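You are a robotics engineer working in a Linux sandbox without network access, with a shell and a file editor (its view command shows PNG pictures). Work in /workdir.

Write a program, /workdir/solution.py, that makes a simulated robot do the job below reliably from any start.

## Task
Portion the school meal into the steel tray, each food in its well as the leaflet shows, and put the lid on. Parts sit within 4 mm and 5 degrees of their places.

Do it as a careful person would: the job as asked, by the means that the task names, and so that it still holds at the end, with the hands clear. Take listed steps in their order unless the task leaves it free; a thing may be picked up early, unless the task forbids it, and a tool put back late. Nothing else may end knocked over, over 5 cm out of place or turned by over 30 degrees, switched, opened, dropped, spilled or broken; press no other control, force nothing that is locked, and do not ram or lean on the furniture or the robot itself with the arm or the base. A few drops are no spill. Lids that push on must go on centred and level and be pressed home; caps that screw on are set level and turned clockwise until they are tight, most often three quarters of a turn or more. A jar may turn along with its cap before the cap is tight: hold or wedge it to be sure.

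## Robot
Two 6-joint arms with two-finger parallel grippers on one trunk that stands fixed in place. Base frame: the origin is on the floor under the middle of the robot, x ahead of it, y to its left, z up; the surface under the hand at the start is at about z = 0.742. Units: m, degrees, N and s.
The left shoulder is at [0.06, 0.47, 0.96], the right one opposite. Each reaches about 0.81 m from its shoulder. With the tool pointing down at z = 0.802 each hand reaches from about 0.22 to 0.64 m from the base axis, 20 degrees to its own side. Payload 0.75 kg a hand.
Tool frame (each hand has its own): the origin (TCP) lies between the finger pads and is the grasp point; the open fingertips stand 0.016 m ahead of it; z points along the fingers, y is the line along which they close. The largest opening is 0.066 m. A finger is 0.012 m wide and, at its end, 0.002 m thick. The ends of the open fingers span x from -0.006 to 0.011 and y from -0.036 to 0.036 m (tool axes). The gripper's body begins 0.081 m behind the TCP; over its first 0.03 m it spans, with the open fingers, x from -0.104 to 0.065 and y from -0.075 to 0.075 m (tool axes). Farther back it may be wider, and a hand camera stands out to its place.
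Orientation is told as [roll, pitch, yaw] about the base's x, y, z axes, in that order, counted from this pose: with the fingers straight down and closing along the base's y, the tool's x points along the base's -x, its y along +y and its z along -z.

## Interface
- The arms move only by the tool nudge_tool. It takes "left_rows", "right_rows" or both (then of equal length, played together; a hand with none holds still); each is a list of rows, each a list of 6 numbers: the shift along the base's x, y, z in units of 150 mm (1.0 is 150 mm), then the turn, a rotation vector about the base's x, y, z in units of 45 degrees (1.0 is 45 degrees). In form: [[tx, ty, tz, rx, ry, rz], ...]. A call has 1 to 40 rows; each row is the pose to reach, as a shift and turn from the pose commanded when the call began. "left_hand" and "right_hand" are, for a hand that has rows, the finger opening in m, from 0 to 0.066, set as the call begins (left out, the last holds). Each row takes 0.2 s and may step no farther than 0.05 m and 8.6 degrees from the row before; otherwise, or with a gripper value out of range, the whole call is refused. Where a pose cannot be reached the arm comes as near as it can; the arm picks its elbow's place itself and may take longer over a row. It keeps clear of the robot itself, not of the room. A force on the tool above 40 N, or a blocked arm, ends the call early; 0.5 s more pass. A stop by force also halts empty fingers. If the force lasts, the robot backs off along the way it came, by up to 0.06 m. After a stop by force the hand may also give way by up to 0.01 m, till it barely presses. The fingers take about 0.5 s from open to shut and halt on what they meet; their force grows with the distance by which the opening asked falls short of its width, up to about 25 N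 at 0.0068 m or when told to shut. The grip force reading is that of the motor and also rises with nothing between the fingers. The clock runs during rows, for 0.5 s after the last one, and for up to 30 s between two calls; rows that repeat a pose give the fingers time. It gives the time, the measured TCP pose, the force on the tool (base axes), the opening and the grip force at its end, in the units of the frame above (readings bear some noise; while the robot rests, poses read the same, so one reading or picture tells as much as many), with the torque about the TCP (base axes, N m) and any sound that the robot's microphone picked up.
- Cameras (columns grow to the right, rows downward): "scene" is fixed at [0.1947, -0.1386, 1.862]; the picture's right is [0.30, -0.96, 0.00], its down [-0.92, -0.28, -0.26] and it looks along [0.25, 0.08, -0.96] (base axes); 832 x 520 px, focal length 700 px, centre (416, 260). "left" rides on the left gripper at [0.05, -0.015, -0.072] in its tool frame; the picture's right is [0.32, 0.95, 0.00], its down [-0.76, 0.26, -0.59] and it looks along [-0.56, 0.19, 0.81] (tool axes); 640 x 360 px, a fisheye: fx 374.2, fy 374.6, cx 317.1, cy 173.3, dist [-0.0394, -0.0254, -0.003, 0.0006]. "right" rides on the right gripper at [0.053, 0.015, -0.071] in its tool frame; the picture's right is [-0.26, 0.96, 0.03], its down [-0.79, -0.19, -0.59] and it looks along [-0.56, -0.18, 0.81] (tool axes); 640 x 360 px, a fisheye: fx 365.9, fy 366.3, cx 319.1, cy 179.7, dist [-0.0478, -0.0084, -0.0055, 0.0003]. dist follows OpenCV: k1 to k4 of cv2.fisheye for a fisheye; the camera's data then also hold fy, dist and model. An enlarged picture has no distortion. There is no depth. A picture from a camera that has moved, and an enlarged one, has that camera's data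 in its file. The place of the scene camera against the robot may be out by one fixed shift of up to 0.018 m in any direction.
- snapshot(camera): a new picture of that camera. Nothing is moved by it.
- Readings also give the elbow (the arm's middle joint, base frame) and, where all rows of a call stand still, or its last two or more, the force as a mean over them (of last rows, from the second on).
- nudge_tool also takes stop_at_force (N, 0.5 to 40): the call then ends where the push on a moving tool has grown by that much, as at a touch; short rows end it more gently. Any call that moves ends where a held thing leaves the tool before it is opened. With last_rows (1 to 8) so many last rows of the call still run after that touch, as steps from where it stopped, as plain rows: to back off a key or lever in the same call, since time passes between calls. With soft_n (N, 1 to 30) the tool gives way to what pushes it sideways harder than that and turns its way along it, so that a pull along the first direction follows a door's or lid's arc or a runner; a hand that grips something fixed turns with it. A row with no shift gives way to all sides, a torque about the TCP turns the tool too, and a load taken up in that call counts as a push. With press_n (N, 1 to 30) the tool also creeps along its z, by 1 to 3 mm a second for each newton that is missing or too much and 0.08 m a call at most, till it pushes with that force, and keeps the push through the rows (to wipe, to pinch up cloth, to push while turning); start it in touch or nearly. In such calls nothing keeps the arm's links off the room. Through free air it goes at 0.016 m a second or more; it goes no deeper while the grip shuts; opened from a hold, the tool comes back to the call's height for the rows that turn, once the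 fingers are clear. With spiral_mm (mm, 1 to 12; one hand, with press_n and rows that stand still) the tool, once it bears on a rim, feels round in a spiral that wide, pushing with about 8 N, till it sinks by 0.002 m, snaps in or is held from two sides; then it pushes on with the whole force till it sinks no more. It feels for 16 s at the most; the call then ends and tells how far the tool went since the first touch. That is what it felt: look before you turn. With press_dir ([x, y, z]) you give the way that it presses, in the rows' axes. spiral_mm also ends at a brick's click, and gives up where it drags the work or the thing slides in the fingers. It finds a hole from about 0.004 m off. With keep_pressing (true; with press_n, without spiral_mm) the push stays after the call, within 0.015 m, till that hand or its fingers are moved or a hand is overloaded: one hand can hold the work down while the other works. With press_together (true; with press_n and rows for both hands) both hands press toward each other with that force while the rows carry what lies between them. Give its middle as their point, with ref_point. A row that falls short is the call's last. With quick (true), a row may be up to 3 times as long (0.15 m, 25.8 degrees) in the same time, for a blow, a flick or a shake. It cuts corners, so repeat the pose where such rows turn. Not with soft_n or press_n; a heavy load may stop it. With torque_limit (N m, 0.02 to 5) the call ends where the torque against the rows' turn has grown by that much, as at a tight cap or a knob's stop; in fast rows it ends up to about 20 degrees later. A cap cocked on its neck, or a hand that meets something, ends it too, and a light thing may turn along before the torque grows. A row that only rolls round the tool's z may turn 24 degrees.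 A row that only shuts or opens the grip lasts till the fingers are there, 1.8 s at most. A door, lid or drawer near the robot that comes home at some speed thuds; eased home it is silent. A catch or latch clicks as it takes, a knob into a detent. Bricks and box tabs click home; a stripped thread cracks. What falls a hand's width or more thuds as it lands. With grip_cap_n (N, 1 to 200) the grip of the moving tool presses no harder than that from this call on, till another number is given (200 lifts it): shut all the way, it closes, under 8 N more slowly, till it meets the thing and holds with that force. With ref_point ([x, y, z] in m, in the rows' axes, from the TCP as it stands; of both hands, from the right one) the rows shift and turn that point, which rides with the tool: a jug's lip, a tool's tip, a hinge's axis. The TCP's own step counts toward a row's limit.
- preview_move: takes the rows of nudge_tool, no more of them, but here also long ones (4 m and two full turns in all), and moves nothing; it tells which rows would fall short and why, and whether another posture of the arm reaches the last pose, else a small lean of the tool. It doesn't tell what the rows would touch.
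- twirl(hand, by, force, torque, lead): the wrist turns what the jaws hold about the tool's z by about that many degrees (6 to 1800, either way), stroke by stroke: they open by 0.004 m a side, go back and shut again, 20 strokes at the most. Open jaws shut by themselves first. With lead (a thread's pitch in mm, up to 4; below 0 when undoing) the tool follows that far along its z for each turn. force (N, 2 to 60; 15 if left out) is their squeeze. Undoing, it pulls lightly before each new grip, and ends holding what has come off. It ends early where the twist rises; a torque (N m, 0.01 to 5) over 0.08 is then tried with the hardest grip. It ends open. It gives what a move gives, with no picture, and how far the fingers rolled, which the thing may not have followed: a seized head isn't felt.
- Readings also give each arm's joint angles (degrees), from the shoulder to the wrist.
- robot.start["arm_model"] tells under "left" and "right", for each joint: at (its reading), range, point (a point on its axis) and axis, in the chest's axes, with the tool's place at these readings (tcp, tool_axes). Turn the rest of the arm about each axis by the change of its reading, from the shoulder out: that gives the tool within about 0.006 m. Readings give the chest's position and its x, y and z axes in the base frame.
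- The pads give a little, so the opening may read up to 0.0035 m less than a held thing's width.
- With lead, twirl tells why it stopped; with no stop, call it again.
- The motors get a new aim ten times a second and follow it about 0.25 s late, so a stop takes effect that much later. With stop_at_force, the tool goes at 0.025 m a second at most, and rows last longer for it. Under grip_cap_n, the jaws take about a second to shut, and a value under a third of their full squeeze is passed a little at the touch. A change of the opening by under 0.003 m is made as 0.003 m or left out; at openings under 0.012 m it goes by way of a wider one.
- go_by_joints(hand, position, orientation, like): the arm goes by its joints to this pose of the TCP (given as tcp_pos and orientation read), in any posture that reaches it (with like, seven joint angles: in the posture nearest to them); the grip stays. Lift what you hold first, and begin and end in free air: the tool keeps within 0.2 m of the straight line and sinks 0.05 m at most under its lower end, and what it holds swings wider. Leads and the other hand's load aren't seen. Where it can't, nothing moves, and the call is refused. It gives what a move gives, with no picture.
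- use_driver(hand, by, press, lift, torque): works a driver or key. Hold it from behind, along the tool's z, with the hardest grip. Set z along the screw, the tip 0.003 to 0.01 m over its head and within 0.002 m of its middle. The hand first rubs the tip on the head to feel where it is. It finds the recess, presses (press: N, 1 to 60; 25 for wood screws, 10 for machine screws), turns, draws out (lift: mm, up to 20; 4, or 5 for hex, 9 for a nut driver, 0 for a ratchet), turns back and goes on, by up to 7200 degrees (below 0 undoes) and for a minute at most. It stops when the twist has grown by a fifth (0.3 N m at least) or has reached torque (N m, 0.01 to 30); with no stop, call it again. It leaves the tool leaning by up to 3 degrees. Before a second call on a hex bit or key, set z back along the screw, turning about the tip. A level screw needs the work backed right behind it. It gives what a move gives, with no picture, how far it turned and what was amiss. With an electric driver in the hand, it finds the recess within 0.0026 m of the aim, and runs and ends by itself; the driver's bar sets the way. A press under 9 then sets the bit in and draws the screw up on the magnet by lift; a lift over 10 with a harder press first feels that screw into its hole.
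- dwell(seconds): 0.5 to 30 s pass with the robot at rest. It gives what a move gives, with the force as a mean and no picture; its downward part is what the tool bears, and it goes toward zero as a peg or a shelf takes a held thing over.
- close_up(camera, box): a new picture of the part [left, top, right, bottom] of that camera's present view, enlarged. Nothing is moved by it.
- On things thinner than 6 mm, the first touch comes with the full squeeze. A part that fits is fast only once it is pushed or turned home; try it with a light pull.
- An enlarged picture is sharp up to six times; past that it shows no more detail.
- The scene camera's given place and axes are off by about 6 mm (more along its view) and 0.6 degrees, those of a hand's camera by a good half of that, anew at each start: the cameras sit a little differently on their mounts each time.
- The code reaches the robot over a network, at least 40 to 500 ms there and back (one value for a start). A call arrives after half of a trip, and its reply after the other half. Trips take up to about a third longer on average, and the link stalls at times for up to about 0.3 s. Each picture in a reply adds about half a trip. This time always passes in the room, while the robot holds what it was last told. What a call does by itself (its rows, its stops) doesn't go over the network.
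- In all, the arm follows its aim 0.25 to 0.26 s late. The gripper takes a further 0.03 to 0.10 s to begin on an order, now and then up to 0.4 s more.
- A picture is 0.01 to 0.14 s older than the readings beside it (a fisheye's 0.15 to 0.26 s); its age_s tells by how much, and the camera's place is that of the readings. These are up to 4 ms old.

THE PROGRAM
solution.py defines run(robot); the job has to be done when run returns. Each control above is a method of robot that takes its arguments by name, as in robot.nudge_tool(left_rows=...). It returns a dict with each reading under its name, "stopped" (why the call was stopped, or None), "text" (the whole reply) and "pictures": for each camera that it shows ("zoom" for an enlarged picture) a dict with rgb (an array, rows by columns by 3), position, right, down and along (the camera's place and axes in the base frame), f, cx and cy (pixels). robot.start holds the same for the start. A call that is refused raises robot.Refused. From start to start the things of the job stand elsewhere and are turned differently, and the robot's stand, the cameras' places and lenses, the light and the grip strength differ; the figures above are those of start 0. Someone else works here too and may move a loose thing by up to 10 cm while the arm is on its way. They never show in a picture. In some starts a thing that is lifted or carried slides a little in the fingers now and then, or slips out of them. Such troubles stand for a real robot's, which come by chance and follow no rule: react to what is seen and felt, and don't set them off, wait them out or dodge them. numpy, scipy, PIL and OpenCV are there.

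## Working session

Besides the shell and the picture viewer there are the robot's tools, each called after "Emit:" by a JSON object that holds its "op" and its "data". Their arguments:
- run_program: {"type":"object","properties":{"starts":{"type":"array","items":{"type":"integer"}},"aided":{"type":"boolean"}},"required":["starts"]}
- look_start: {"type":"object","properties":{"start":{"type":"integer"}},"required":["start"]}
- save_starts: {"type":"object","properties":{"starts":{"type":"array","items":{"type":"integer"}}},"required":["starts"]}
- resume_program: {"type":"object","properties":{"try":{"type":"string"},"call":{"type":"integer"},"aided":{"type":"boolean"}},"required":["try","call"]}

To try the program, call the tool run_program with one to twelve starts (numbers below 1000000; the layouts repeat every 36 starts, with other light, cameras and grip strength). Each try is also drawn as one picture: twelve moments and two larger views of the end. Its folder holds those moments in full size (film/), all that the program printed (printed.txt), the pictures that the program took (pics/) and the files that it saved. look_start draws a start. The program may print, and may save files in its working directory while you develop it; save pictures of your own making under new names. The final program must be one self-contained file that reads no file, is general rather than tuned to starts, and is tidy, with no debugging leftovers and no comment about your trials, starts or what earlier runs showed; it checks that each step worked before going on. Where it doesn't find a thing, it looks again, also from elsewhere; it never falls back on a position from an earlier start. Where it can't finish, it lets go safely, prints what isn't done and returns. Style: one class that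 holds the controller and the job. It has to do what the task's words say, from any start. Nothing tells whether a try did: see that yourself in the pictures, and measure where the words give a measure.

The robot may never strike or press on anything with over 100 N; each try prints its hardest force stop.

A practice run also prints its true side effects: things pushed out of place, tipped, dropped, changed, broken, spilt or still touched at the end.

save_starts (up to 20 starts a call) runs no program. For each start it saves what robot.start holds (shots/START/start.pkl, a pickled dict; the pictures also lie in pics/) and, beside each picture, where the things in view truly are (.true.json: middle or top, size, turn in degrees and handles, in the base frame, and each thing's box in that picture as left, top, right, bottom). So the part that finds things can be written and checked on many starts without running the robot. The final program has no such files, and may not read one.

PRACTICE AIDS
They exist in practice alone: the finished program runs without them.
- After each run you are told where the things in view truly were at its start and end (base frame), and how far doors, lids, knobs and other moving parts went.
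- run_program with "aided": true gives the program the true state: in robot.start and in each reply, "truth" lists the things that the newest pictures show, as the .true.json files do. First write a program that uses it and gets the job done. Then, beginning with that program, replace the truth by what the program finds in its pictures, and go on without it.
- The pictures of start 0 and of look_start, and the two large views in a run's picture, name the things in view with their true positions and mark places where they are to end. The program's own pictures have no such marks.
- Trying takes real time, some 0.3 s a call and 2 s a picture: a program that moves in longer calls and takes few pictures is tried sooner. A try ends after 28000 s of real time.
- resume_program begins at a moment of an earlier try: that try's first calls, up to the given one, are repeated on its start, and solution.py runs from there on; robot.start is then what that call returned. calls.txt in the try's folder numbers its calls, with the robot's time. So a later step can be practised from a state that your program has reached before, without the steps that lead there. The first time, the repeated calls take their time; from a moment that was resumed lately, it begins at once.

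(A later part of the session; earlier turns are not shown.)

View /workdir/v/m0.png

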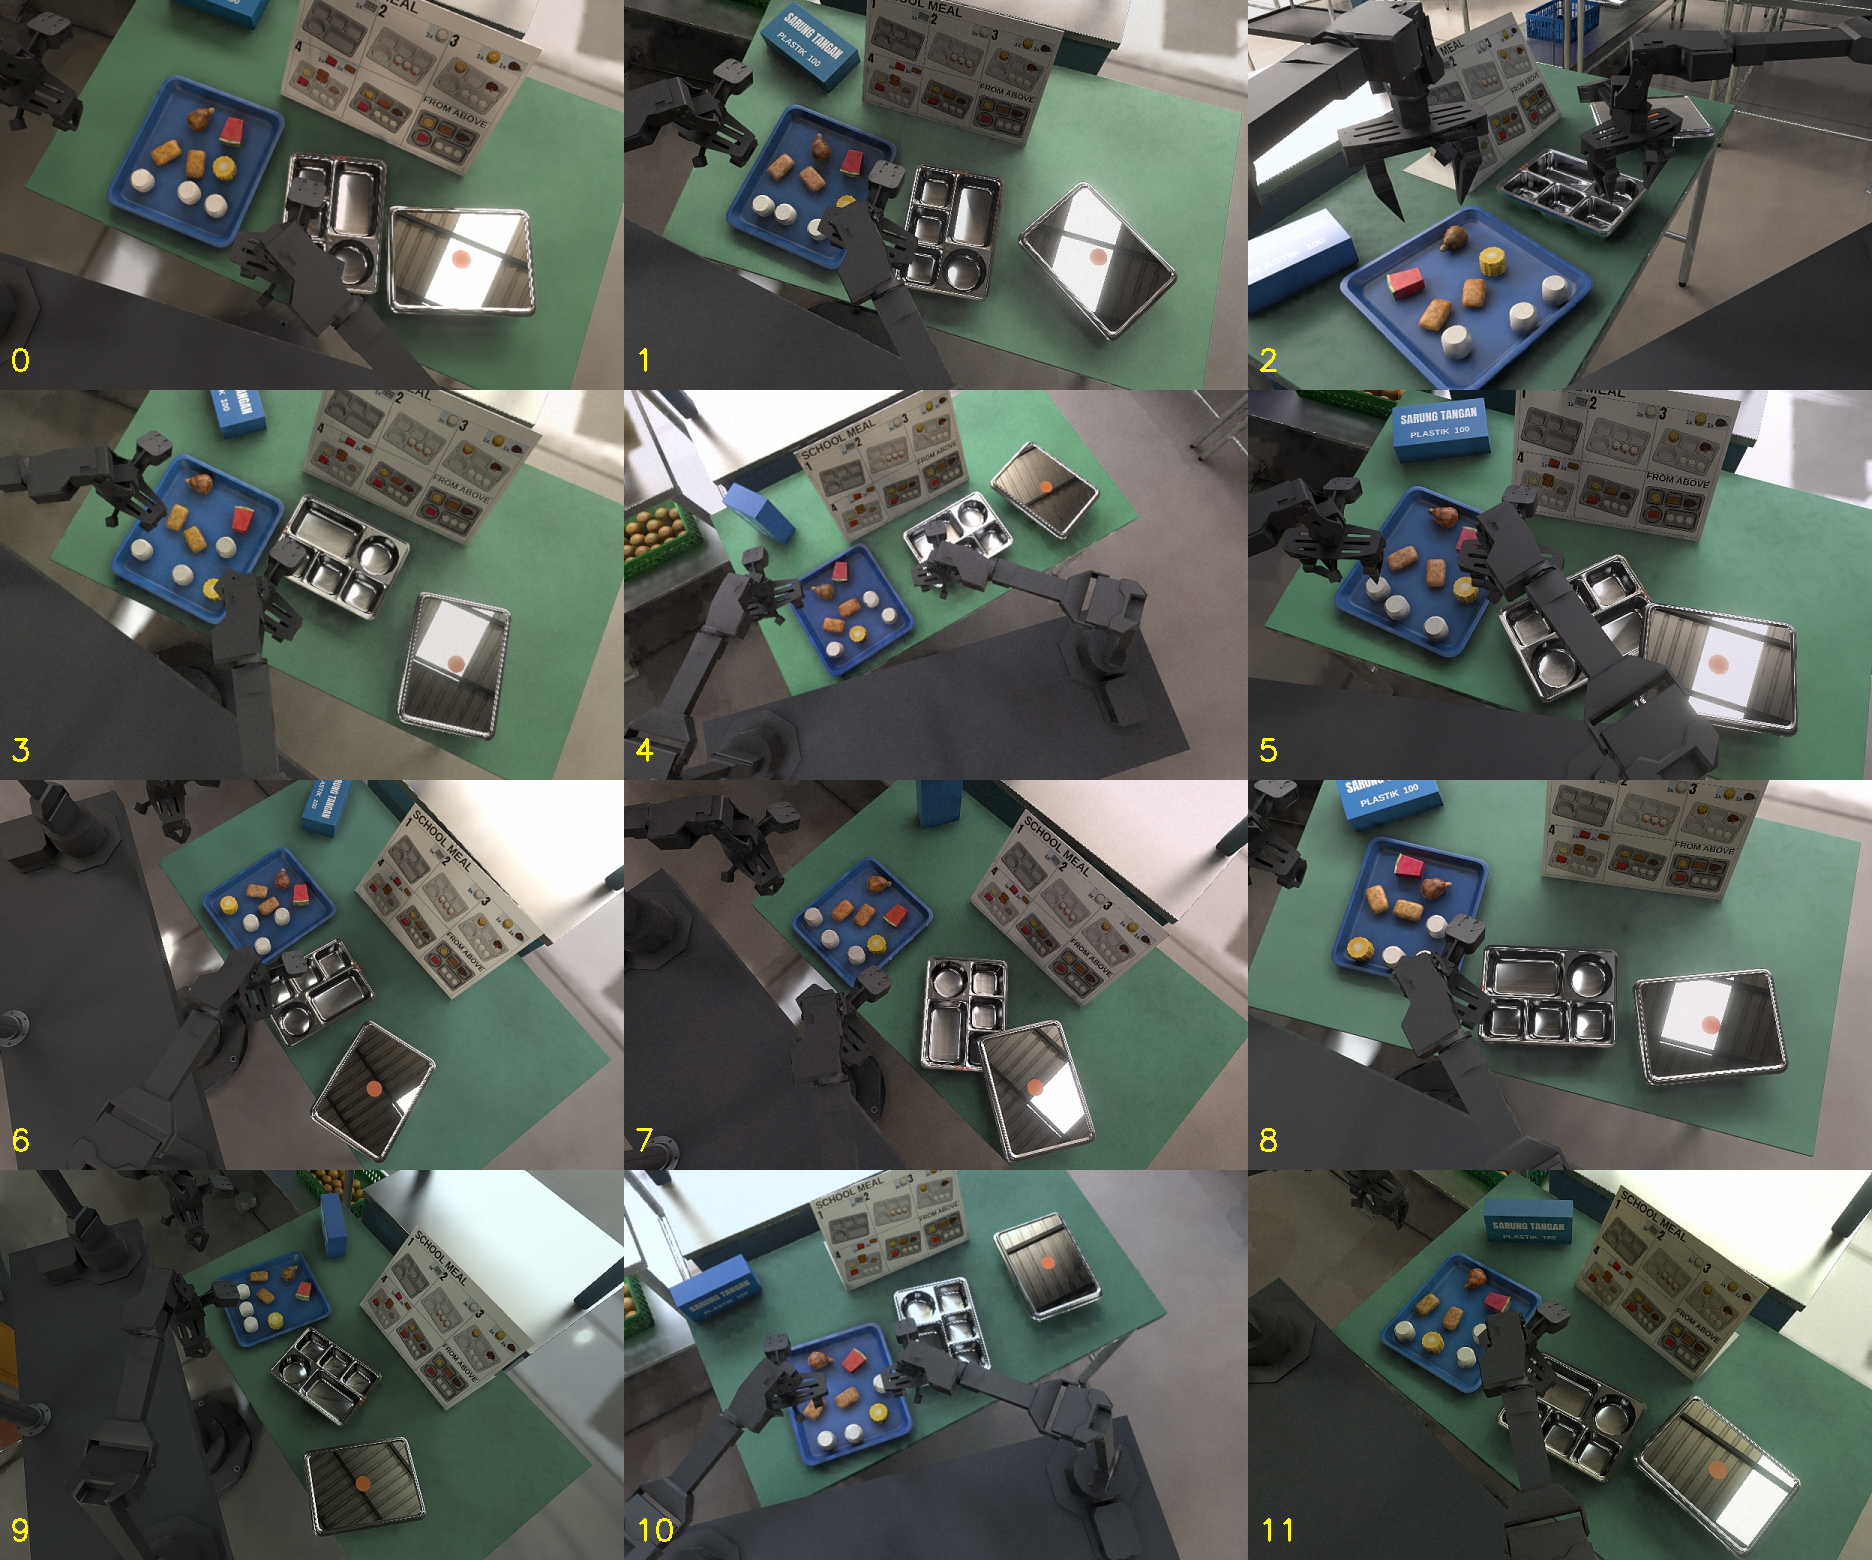

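View /workdir/v/m1.png

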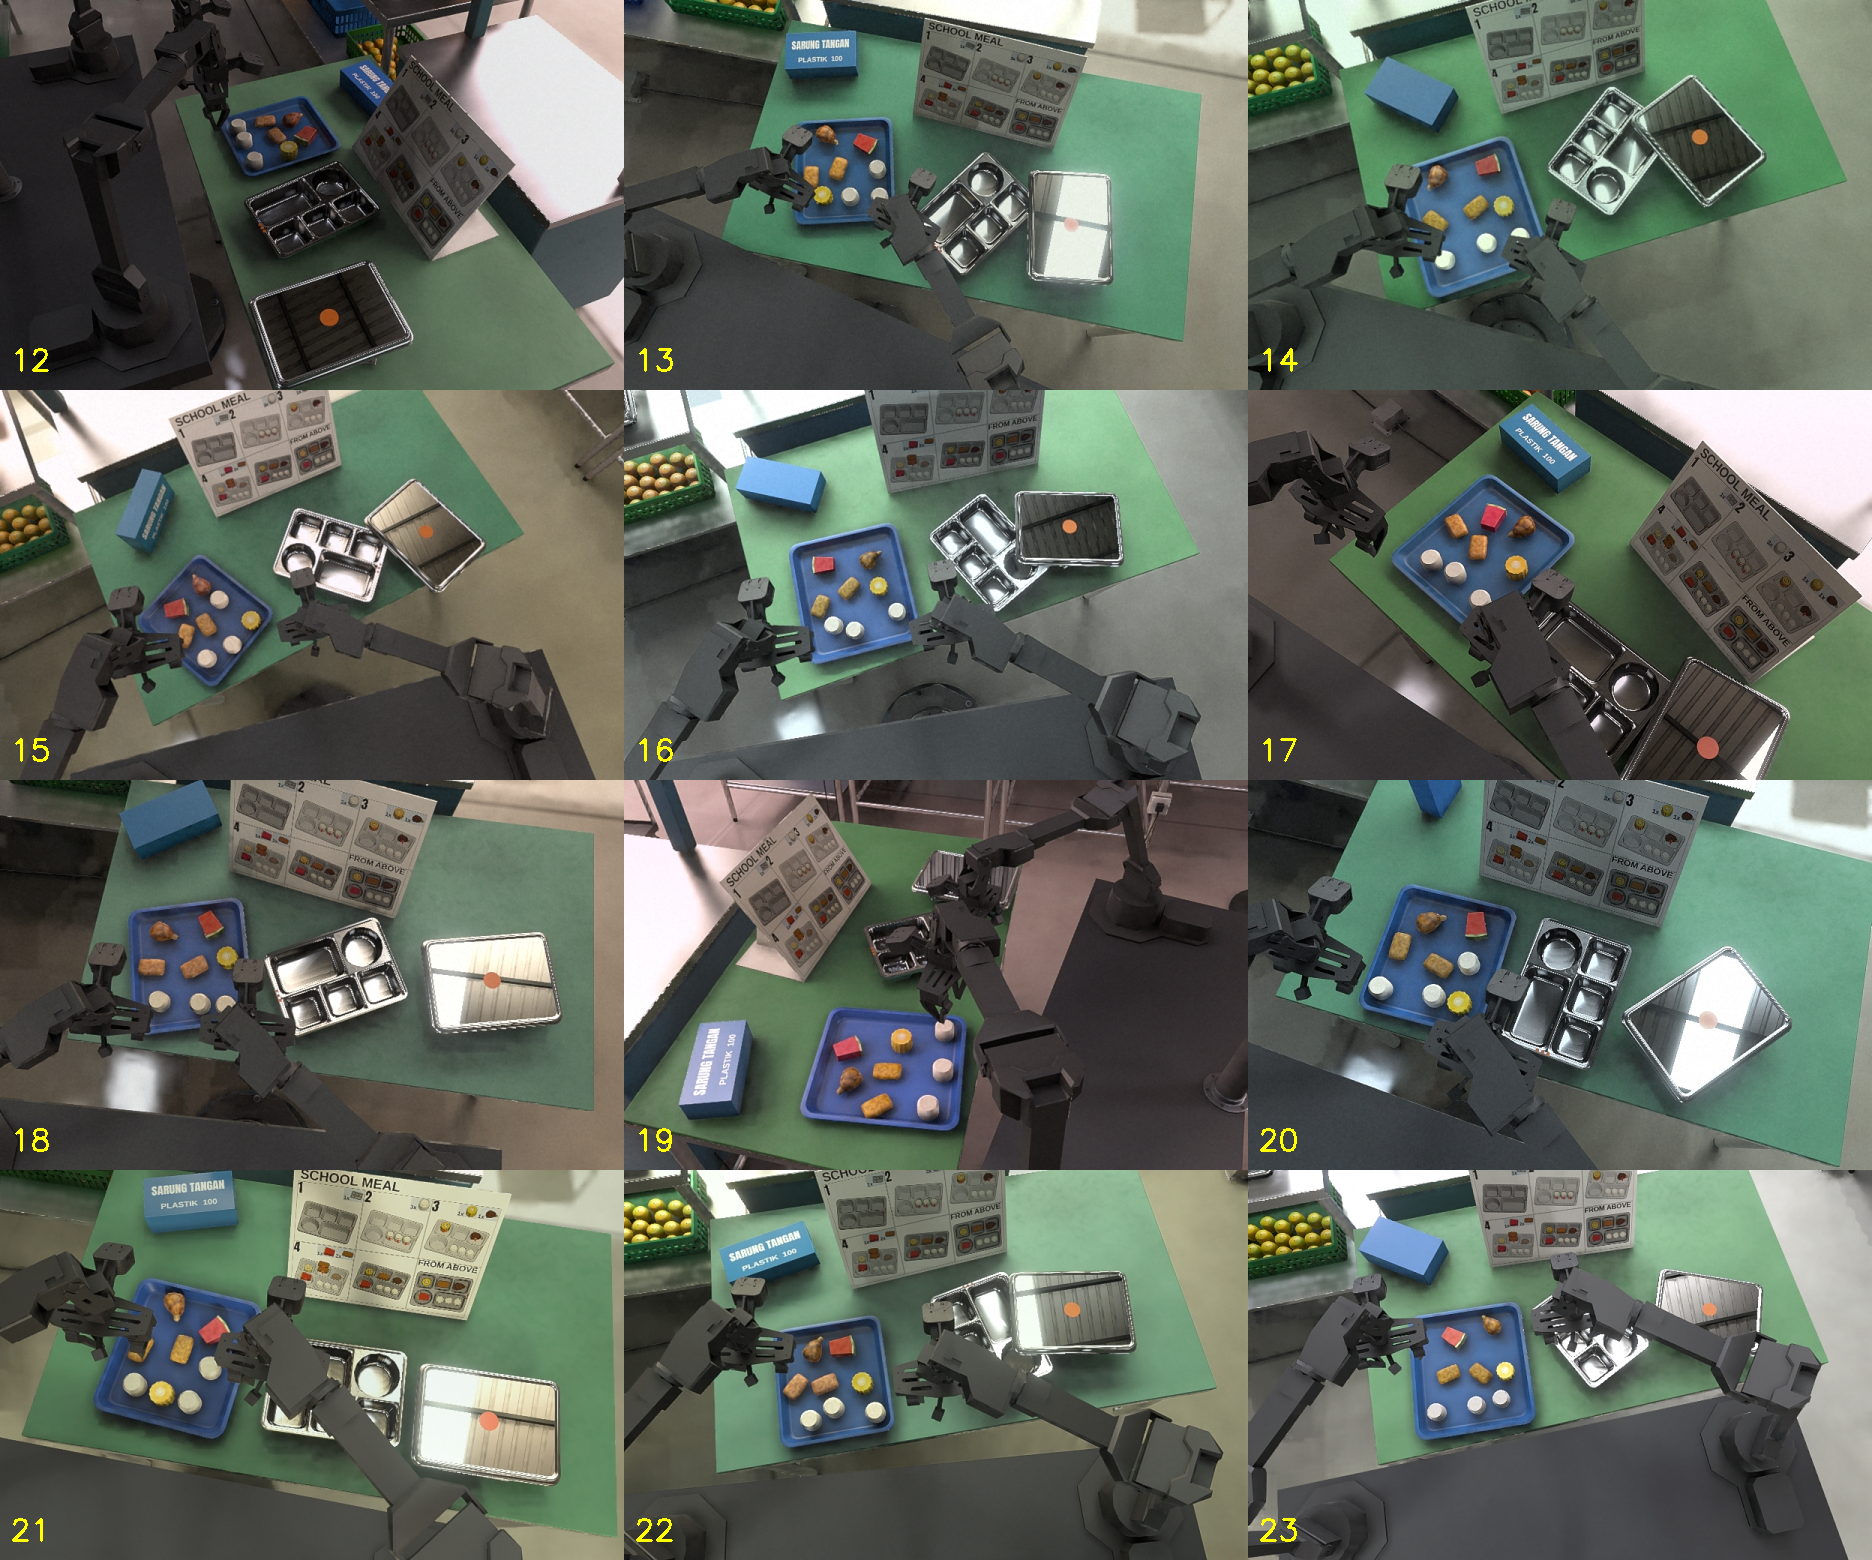

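View /workdir/v/m2.png

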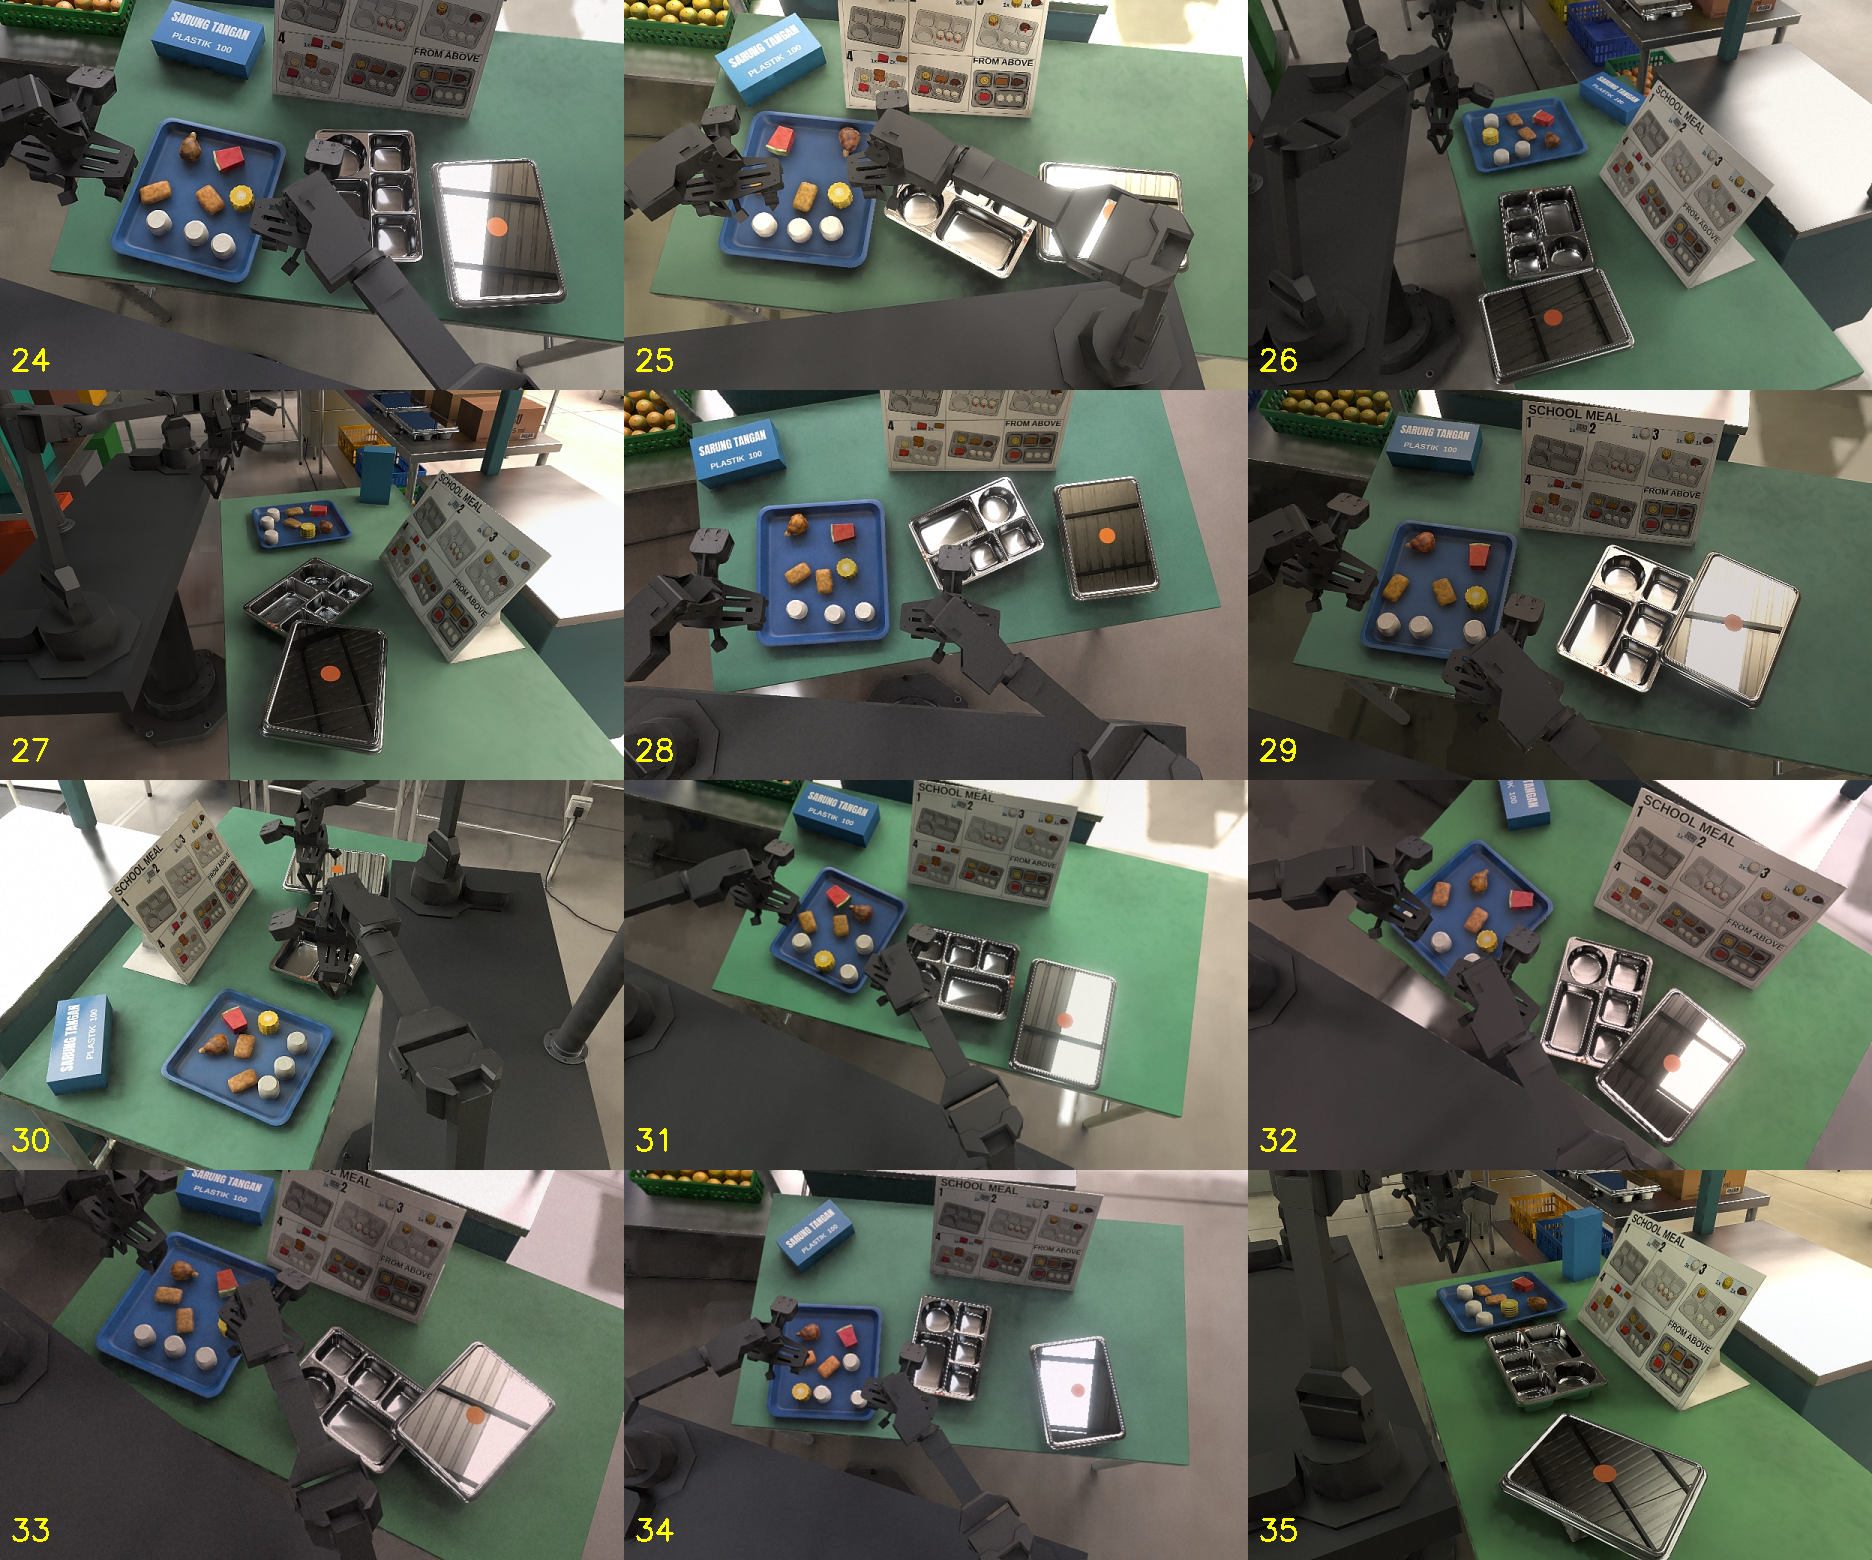

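```bash
cd /workdir; python3 - <<'E'
import json
for s in (3,4,30):
    for c in ('scene',):
        t=json.load(open(f'shots/{s}/pics/000_{c}.true.json'))
        for x in t['things']: print(s,x)
E
cat > solution.py <<'E'
import numpy as np, pickle
def run(robot):
    print({k:v for k,v in robot.start.items() if k not in ('pictures','arm_model','text')})
    print(dir(robot))
    robot.close_up(camera='scene', box=[360,10,640,185])
    robot.close_up(camera='scene', box=[360,90,520,190])
    robot.close_up(camera='scene', box=[480,120,620,210])
    robot.close_up(camera='scene', box=[450,40,630,150])
    r=robot.close_up(camera='scene', box=[380,190,740,430])
    print(r['text'])
    r=robot.close_up(camera='scene', box=[110,170,400,370])
    print({k:(v if k!='rgb' else v.shape) for k,v in r['pictures']['zoom'].items()})
E
```

```text
3 {'name': 'school meal tray', 'centre': [0.589, -0.205, 0.766], 'size': [0.2, 0.274, 0.043], 'yaw': 7.0, 'tilt': 0, 'foot_top_z': [0.745, 0.788], 'box': [354, 138, 547, 308]}
3 {'name': 'rice round', 'centre': [0.346, 0.169, 0.767], 'size': [0.043, 0.043, 0.035], 'yaw': -84.0, 'tilt': 0, 'foot_top_z': [0.749, 0.784], 'box': [174, 199, 204, 227]}
3 {'name': 'rice round', 'centre': [0.353, 0.057, 0.767], 'size': [0.043, 0.043, 0.035], 'yaw': -65.0, 'tilt': 0, 'foot_top_z': [0.749, 0.784], 'box': [229, 233, 258, 261]}
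3 {'name': 'rice round', 'centre': [0.462, 0.016, 0.767], 'size': [0.043, 0.043, 0.035], 'yaw': 8.0, 'tilt': 0, 'foot_top_z': [0.749, 0.784], 'box': [288, 196, 315, 224]}
3 {'name': 'tempeh block', 'centre': [0.454, 0.156, 0.757], 'size': [0.059, 0.037, 0.016], 'yaw': -166.0, 'tilt': 0, 'foot_top_z': [0.749, 0.765], 'box': [221, 153, 251, 188]}
3 {'name': 'tempeh block', 'centre': [0.436, 0.089, 0.757], 'size': [0.059, 0.037, 0.016], 'yaw': -114.0, 'tilt': 0, 'foot_top_z': [0.749, 0.765], 'box': [244, 182, 276, 217]}
3 {'name': 'fried drumstick', 'centre': [0.55, 0.165, 0.763], 'size': [0.065, 0.044, 0.029], 'yaw': 114.0, 'tilt': 0, 'foot_top_z': [0.749, 0.778], 'box': [246, 112, 284, 138]}
3 {'name': 'corn cob piece', 'centre': [0.368, -0.023, 0.766], 'size': [0.045, 0.043, 0.033], 'yaw': 179.0, 'tilt': 0, 'foot_top_z': [0.749, 0.782], 'box': [271, 251, 295, 282]}
3 {'name': 'watermelon piece', 'centre': [0.538, 0.027, 0.76], 'size': [0.046, 0.057, 0.022], 'yaw': 112.0, 'tilt': 0, 'foot_top_z': [0.749, 0.771], 'box': [309, 155, 340, 192]}
3 {'name': 'school meal tray lid', 'centre': [0.534, -0.544, 0.798], 'size': [0.21, 0.284, 0.014], 'yaw': 113.0, 'tilt': 0, 'foot_top_z': [0.79, 0.805], 'box': [528, 269, 682, 468]}
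3 {'name': 'serving pan', 'centre': [0.447, 0.084, 0.756], 'size': [0.296, 0.31, 0.022], 'yaw': -82.0, 'tilt': 0, 'foot_top_z': [0.745, 0.767], 'box': [148, 86, 379, 312]}
3 {'name': 'lid stand', 'centre': [0.548, -0.519, 0.77], 'size': [0.111, 0.166, 0.051], 'yaw': -63.0, 'tilt': 0, 'foot_top_z': [0.745, 0.796]}
3 {'name': 'serving glove box', 'centre': [0.784, 0.235, 0.774], 'size': [0.201, 0.107, 0.058], 'yaw': -129.0, 'tilt': 0, 'foot_top_z': [0.745, 0.803], 'box': [280, 0, 356, 66]}
4 {'name': 'school meal tray', 'centre': [0.499, -0.202, 0.768], 'size': [0.208, 0.286, 0.045], 'yaw': 16.0, 'tilt': 0, 'foot_top_z': [0.746, 0.791], 'box': [372, 136, 519, 264]}
4 {'name': 'rice round', 'centre': [0.392, 0.105, 0.769], 'size': [0.044, 0.044, 0.037], 'yaw': 165.0, 'tilt': 0, 'foot_top_z': [0.75, 0.787], 'box': [318, 268, 340, 290]}
4 {'name': 'rice round', 'centre': [0.274, 0.242, 0.769], 'size': [0.044, 0.044, 0.037], 'yaw': -49.0, 'tilt': 0, 'foot_top_z': [0.75, 0.787], 'box': [270, 336, 293, 357]}
4 {'name': 'rice round', 'centre': [0.326, 0.064, 0.769], 'size': [0.044, 0.044, 0.037], 'yaw': 67.0, 'tilt': 0, 'foot_top_z': [0.75, 0.787], 'box': [344, 291, 365, 312]}
4 {'name': 'tempeh block', 'centre': [0.348, 0.233, 0.759], 'size': [0.062, 0.039, 0.016], 'yaw': -116.0, 'tilt': 0, 'foot_top_z': [0.75, 0.767], 'box': [265, 304, 294, 324]}
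4 {'name': 'tempeh block', 'centre': [0.388, 0.176, 0.759], 'size': [0.062, 0.039, 0.016], 'yaw': 103.0, 'tilt': 0, 'foot_top_z': [0.75, 0.767], 'box': [286, 278, 315, 303]}
4 {'name': 'fried drumstick', 'centre': [0.46, 0.241, 0.765], 'size': [0.068, 0.046, 0.03], 'yaw': 61.0, 'tilt': 0, 'foot_top_z': [0.75, 0.78], 'box': [250, 259, 280, 279]}
4 {'name': 'corn cob piece', 'centre': [0.299, 0.165, 0.768], 'size': [0.047, 0.045, 0.035], 'yaw': -46.0, 'tilt': 0, 'foot_top_z': [0.75, 0.785], 'box': [301, 314, 325, 337]}
4 {'name': 'watermelon piece', 'centre': [0.501, 0.174, 0.762], 'size': [0.048, 0.059, 0.023], 'yaw': -109.0, 'tilt': 0, 'foot_top_z': [0.75, 0.773], 'box': [277, 230, 300, 257]}
4 {'name': 'school meal tray lid', 'centre': [0.579, -0.515, 0.801], 'size': [0.219, 0.296, 0.015], 'yaw': -57.0, 'tilt': 0, 'foot_top_z': [0.793, 0.808], 'box': [488, 68, 635, 199]}
4 {'name': 'serving pan', 'centre': [0.387, 0.176, 0.758], 'size': [0.291, 0.305, 0.023], 'yaw': -73.0, 'tilt': 0, 'foot_top_z': [0.746, 0.769], 'box': [213, 205, 387, 382]}
4 {'name': 'serving glove box', 'centre': [0.703, 0.345, 0.852], 'size': [0.212, 0.109, 0.063], 'yaw': 46.0, 'tilt': 90, 'foot_top_z': [0.746, 0.958], 'box': [130, 124, 230, 207]}
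4 {'name': 'leaflet', 'centre': [0.748, -0.061, 0.889], 'size': [0.453, 0.208, 0.286], 'yaw': -76.0, 'tilt': 0, 'foot_top_z': [0.746, 1.032], 'box': [226, 0, 460, 204]}
30 {'name': 'school meal tray', 'centre': [0.327, -0.286, 0.762], 'size': [0.208, 0.285, 0.045], 'yaw': -16.0, 'tilt': 0, 'foot_top_z': [0.739, 0.784], 'box': [359, 162, 484, 285]}
30 {'name': 'rice round', 'centre': [0.398, 0.142, 0.762], 'size': [0.044, 0.044, 0.037], 'yaw': 140.0, 'tilt': 0, 'foot_top_z': [0.743, 0.78], 'box': [344, 394, 373, 427]}
30 {'name': 'rice round', 'centre': [0.374, 0.089, 0.762], 'size': [0.044, 0.044, 0.037], 'yaw': 121.0, 'tilt': 0, 'foot_top_z': [0.743, 0.78], 'box': [366, 368, 393, 400]}
30 {'name': 'rice round', 'centre': [0.357, 0.021, 0.762], 'size': [0.044, 0.044, 0.037], 'yaw': -165.0, 'tilt': 0, 'foot_top_z': [0.743, 0.78], 'box': [383, 336, 409, 367]}
30 {'name': 'tempeh block', 'centre': [0.458, 0.129, 0.752], 'size': [0.062, 0.039, 0.016], 'yaw': 39.0, 'tilt': 0, 'foot_top_z': [0.743, 0.76], 'box': [304, 385, 344, 418]}
30 {'name': 'tempeh block', 'centre': [0.475, 0.041, 0.752], 'size': [0.062, 0.039, 0.016], 'yaw': -90.0, 'tilt': 0, 'foot_top_z': [0.743, 0.76], 'box': [312, 339, 339, 372]}
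30 {'name': 'fried drumstick', 'centre': [0.541, 0.054, 0.758], 'size': [0.068, 0.046, 0.03], 'yaw': 31.0, 'tilt': 0, 'foot_top_z': [0.743, 0.773], 'box': [265, 338, 305, 367]}
30 {'name': 'corn cob piece', 'centre': [0.432, -0.026, 0.761], 'size': [0.047, 0.045, 0.035], 'yaw': -76.0, 'tilt': 0, 'foot_top_z': [0.743, 0.778], 'box': [344, 308, 372, 340]}
30 {'name': 'watermelon piece', 'centre': [0.511, -0.025, 0.755], 'size': [0.048, 0.059, 0.023], 'yaw': 40.0, 'tilt': 0, 'foot_top_z': [0.743, 0.767], 'box': [294, 301, 330, 340]}
30 {'name': 'school meal tray lid', 'centre': [0.332, -0.579, 0.794], 'size': [0.218, 0.295, 0.015], 'yaw': -92.0, 'tilt': 0, 'foot_top_z': [0.787, 0.802], 'box': [377, 90, 519, 156]}
30 {'name': 'serving pan', 'centre': [0.459, 0.055, 0.75], 'size': [0.277, 0.29, 0.022], 'yaw': -107.0, 'tilt': 0, 'foot_top_z': [0.739, 0.761], 'box': [215, 278, 445, 462]}
30 {'name': 'leaflet', 'centre': [0.71, -0.348, 0.871], 'size': [0.417, 0.191, 0.264], 'yaw': -101.0, 'tilt': 0, 'foot_top_z': [0.739, 1.003], 'box': [144, 25, 339, 275]}
30 {'name': 'lid stand', 'centre': [0.341, -0.59, 0.766], 'size': [0.115, 0.173, 0.053], 'yaw': -91.0, 'tilt': 0, 'foot_top_z': [0.739, 0.792]}
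```

Emit:
{"op": "run_program", "data": {"starts": [29], "aided": true}}

```text
start 29: the program ran to its end; ended at 2 s after 6 calls; force stops 0; side effects: none; picture: runs/004_start29/film.png
truly, at the start (base frame, m): school meal tray middle [0.575, -0.215, 0.767], turned 80.0 degrees; rice round middle [0.418, 0.26, 0.767], turned -102.0 degrees; rice round middle [0.431, 0.192, 0.767], turned -155.0 degrees; rice round middle [0.454, 0.08, 0.767], turned -135.0 degrees; tempeh block middle [0.505, 0.284, 0.757], turned -8.0 degrees; tempeh block middle [0.526, 0.179, 0.757], turned 41.0 degrees; fried drumstick middle [0.622, 0.274, 0.763], turned 118.0 degrees; corn cob piece middle [0.527, 0.103, 0.766], turned -179.0 degrees; watermelon piece middle [0.628, 0.135, 0.76], turned 104.0 degrees; school meal tray lid middle [0.609, -0.426, 0.799], turned -102.0 degrees; serving pan middle [0.531, 0.185, 0.756], turned -82.0 degrees
truly, at the end (base frame, m): school meal tray middle [0.575, -0.215, 0.767], turned 80.0 degrees; rice round middle [0.418, 0.26, 0.767], turned -102.0 degrees; rice round middle [0.431, 0.192, 0.767], turned -155.0 degrees; rice round middle [0.454, 0.08, 0.767], turned -135.0 degrees; tempeh block middle [0.505, 0.284, 0.757], turned -8.0 degrees; tempeh block middle [0.526, 0.179, 0.757], turned 41.0 degrees; fried drumstick middle [0.622, 0.274, 0.763], turned 118.0 degrees; corn cob piece middle [0.527, 0.103, 0.766], turned -179.0 degrees; watermelon piece middle [0.628, 0.135, 0.76], turned 104.0 degrees; school meal tray lid middle [0.609, -0.426, 0.799], turned -102.0 degrees; serving pan middle [0.531, 0.185, 0.756], turned -82.0 degrees
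0001, 0.0001, 0.96], 'chest axes': [[1.0, 0.0, 0.0], [0.0, 1.0, 0.0], [0.0, 0.0, 1.0]], 'truth': [{'name': 'school meal tray', 'centre': [0.575, -0.215, 0.767], 'size': [0.205, 0.281, 0.044], 'yaw': 80.0, 'tilt': 0, 'foot_top_z': [0.745, 0.789]}, {'name': 'rice round', 'centre': [0.418, 0.26, 0.767], 'size': [0.044, 0.044, 0.036], 'yaw': -102.0, 'tilt': 0, 'foot_top_z': [0.749, 0.785]}, {'name': 'rice round', 'centre': [0.431, 0.192, 0.767], 'size': [0.044, 0.044, 0.036], 'yaw': -155.0, 'tilt': 0, 'foot_top_z': [0.749, 0.785]}, {'name': 'rice round', 'centre': [0.454, 0.08, 0.767], 'size': [0.044, 0.044, 0.036], 'yaw': -135.0, 'tilt': 0, 'foot_top_z': [0.749, 0.785]}, {'name': 'tempeh block', 'centre': [0.505, 0.284, 0.757], 'size': [0.061, 0.038, 0.016], 'yaw': -8.0, 'tilt': 0, 'foot_top_z': [0.749, 0.765]}, {'name': 'tempeh block', 'centre': [0.526, 0.179, 0.757], 'size': [0.061, 0.038, 0.016], 'yaw': 41.0, 'tilt': 0, 'foot_top_z': [0.749, 0.765]}, {'name': 'fried drumstick', 'centre': [0.622, 0.274, 0.763], 'size': [0.067, 0.045, 0.029], 'yaw': 118.0, 'tilt': 0, 'foot_top_z': [0.749, 0.778]}, {'name': 'corn cob piece', 'centre': [0.527, 0.103, 0.766], 'size': [0.047, 0.044, 0.034], 'yaw': -179.0, 'tilt': 0, 'foot_top_z': [0.749, 0.783]}, {'name': 'watermelon piece', 'centre': [0.628, 0.135, 0.76], 'size': [0.047, 0.058, 0.023], 'yaw': 104.0, 'tilt': 0, 'foot_top_z': [0.749, 0.772]}, {'name': 'school meal tray lid', 'centre': [0.609, -0.426, 0.799], 'size': [0.215, 0.291, 0.015], 'yaw': -102.0, 'tilt': 0, 'foot_top_z': [0.791, 0.806]}, {'name': 'serving pan', 'centre': [0.531, 0.185, 0.756], 'size': [0.283, 0.297, 0.022], 'yaw': -82.0, 'tilt': 0, 'foot_top_z': [0.745, 0.766]}]}
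['Refused', '__class__', '__copy__', '__deepcopy__', '__delattr__', '__dict__', '__dir__', '__doc__', '__eq__', '__firstlineno__', '__format__', '__ge__', '__getattr__', '__getattribute__', '__getstate__', '__gt__', '__hash__', '__init__', '__init_subclass__', '__le__', '__lt__', '__module__', '__ne__', '__new__', '__reduce__', '__reduce_ex__', '__repr__', '__setattr__', '__sizeof__', '__static_attributes__', '__str__', '__subclasshook__', '__weakref__', '_answer', '_n', 'start']
2.17 times; it has an f, cx and cy of its own
{'position': array([ 0.1173, -0.2016,  1.8156]), 'right': array([ 0.2802, -0.9599,  0.    ]), 'down': array([-0.8709, -0.2542, -0.4207]), 'along': array([ 0.4038,  0.1179, -0.9072]), 'f': 1857.3, 'cx': 834.6, 'cy': 234.0, 'age_s': 0.021, 'rgb': (520, 832, 3)}
```

```bash
cd /workdir; ls runs/004_start29 runs/004_start29/*/; cat runs/004_start29/calls.txt; python3 -c "
import cv2,numpy as np,glob
fs=sorted(glob.glob('runs/004_start29/pics/*zoom.png'))
ims=[cv2.imread(f) for f in fs]
ims=[np.clip(i*1.5,0,255).astype('uint8') if k<4 else i for k,i in enumerate(ims)]
cv2.imwrite('v/a.png',np.vstack([np.hstack(ims[i*2:i*2+2]) for i in range(3)]))"
```

```text
runs/004_start29:
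calls.txt
film
film.png
pics
printed.txt
solution.py

runs/004_start29/film/:
00_0s.png
01_0s.png
02_0s.png
03_0s.png
04_0s.png
05_0s.png
06_2s.png
07_2s.png
08_2s.png
09_2s.png
10_2s.png
11_2s.png

runs/004_start29/pics/:
000_left.json
000_left.png
000_right.json
000_right.png
000_scene.json
000_scene.png
001_zoom.json
001_zoom.png
002_zoom.json
002_zoom.png
003_zoom.json
003_zoom.png
004_zoom.json
004_zoom.png
005_zoom.json
005_zoom.png
006_zoom.json
006_zoom.png
1 0.1 s close_up
2 0.4 s close_up
3 0.7 s close_up
4 1.1 s close_up
5 1.4 s close_up
6 1.7 s close_up
```

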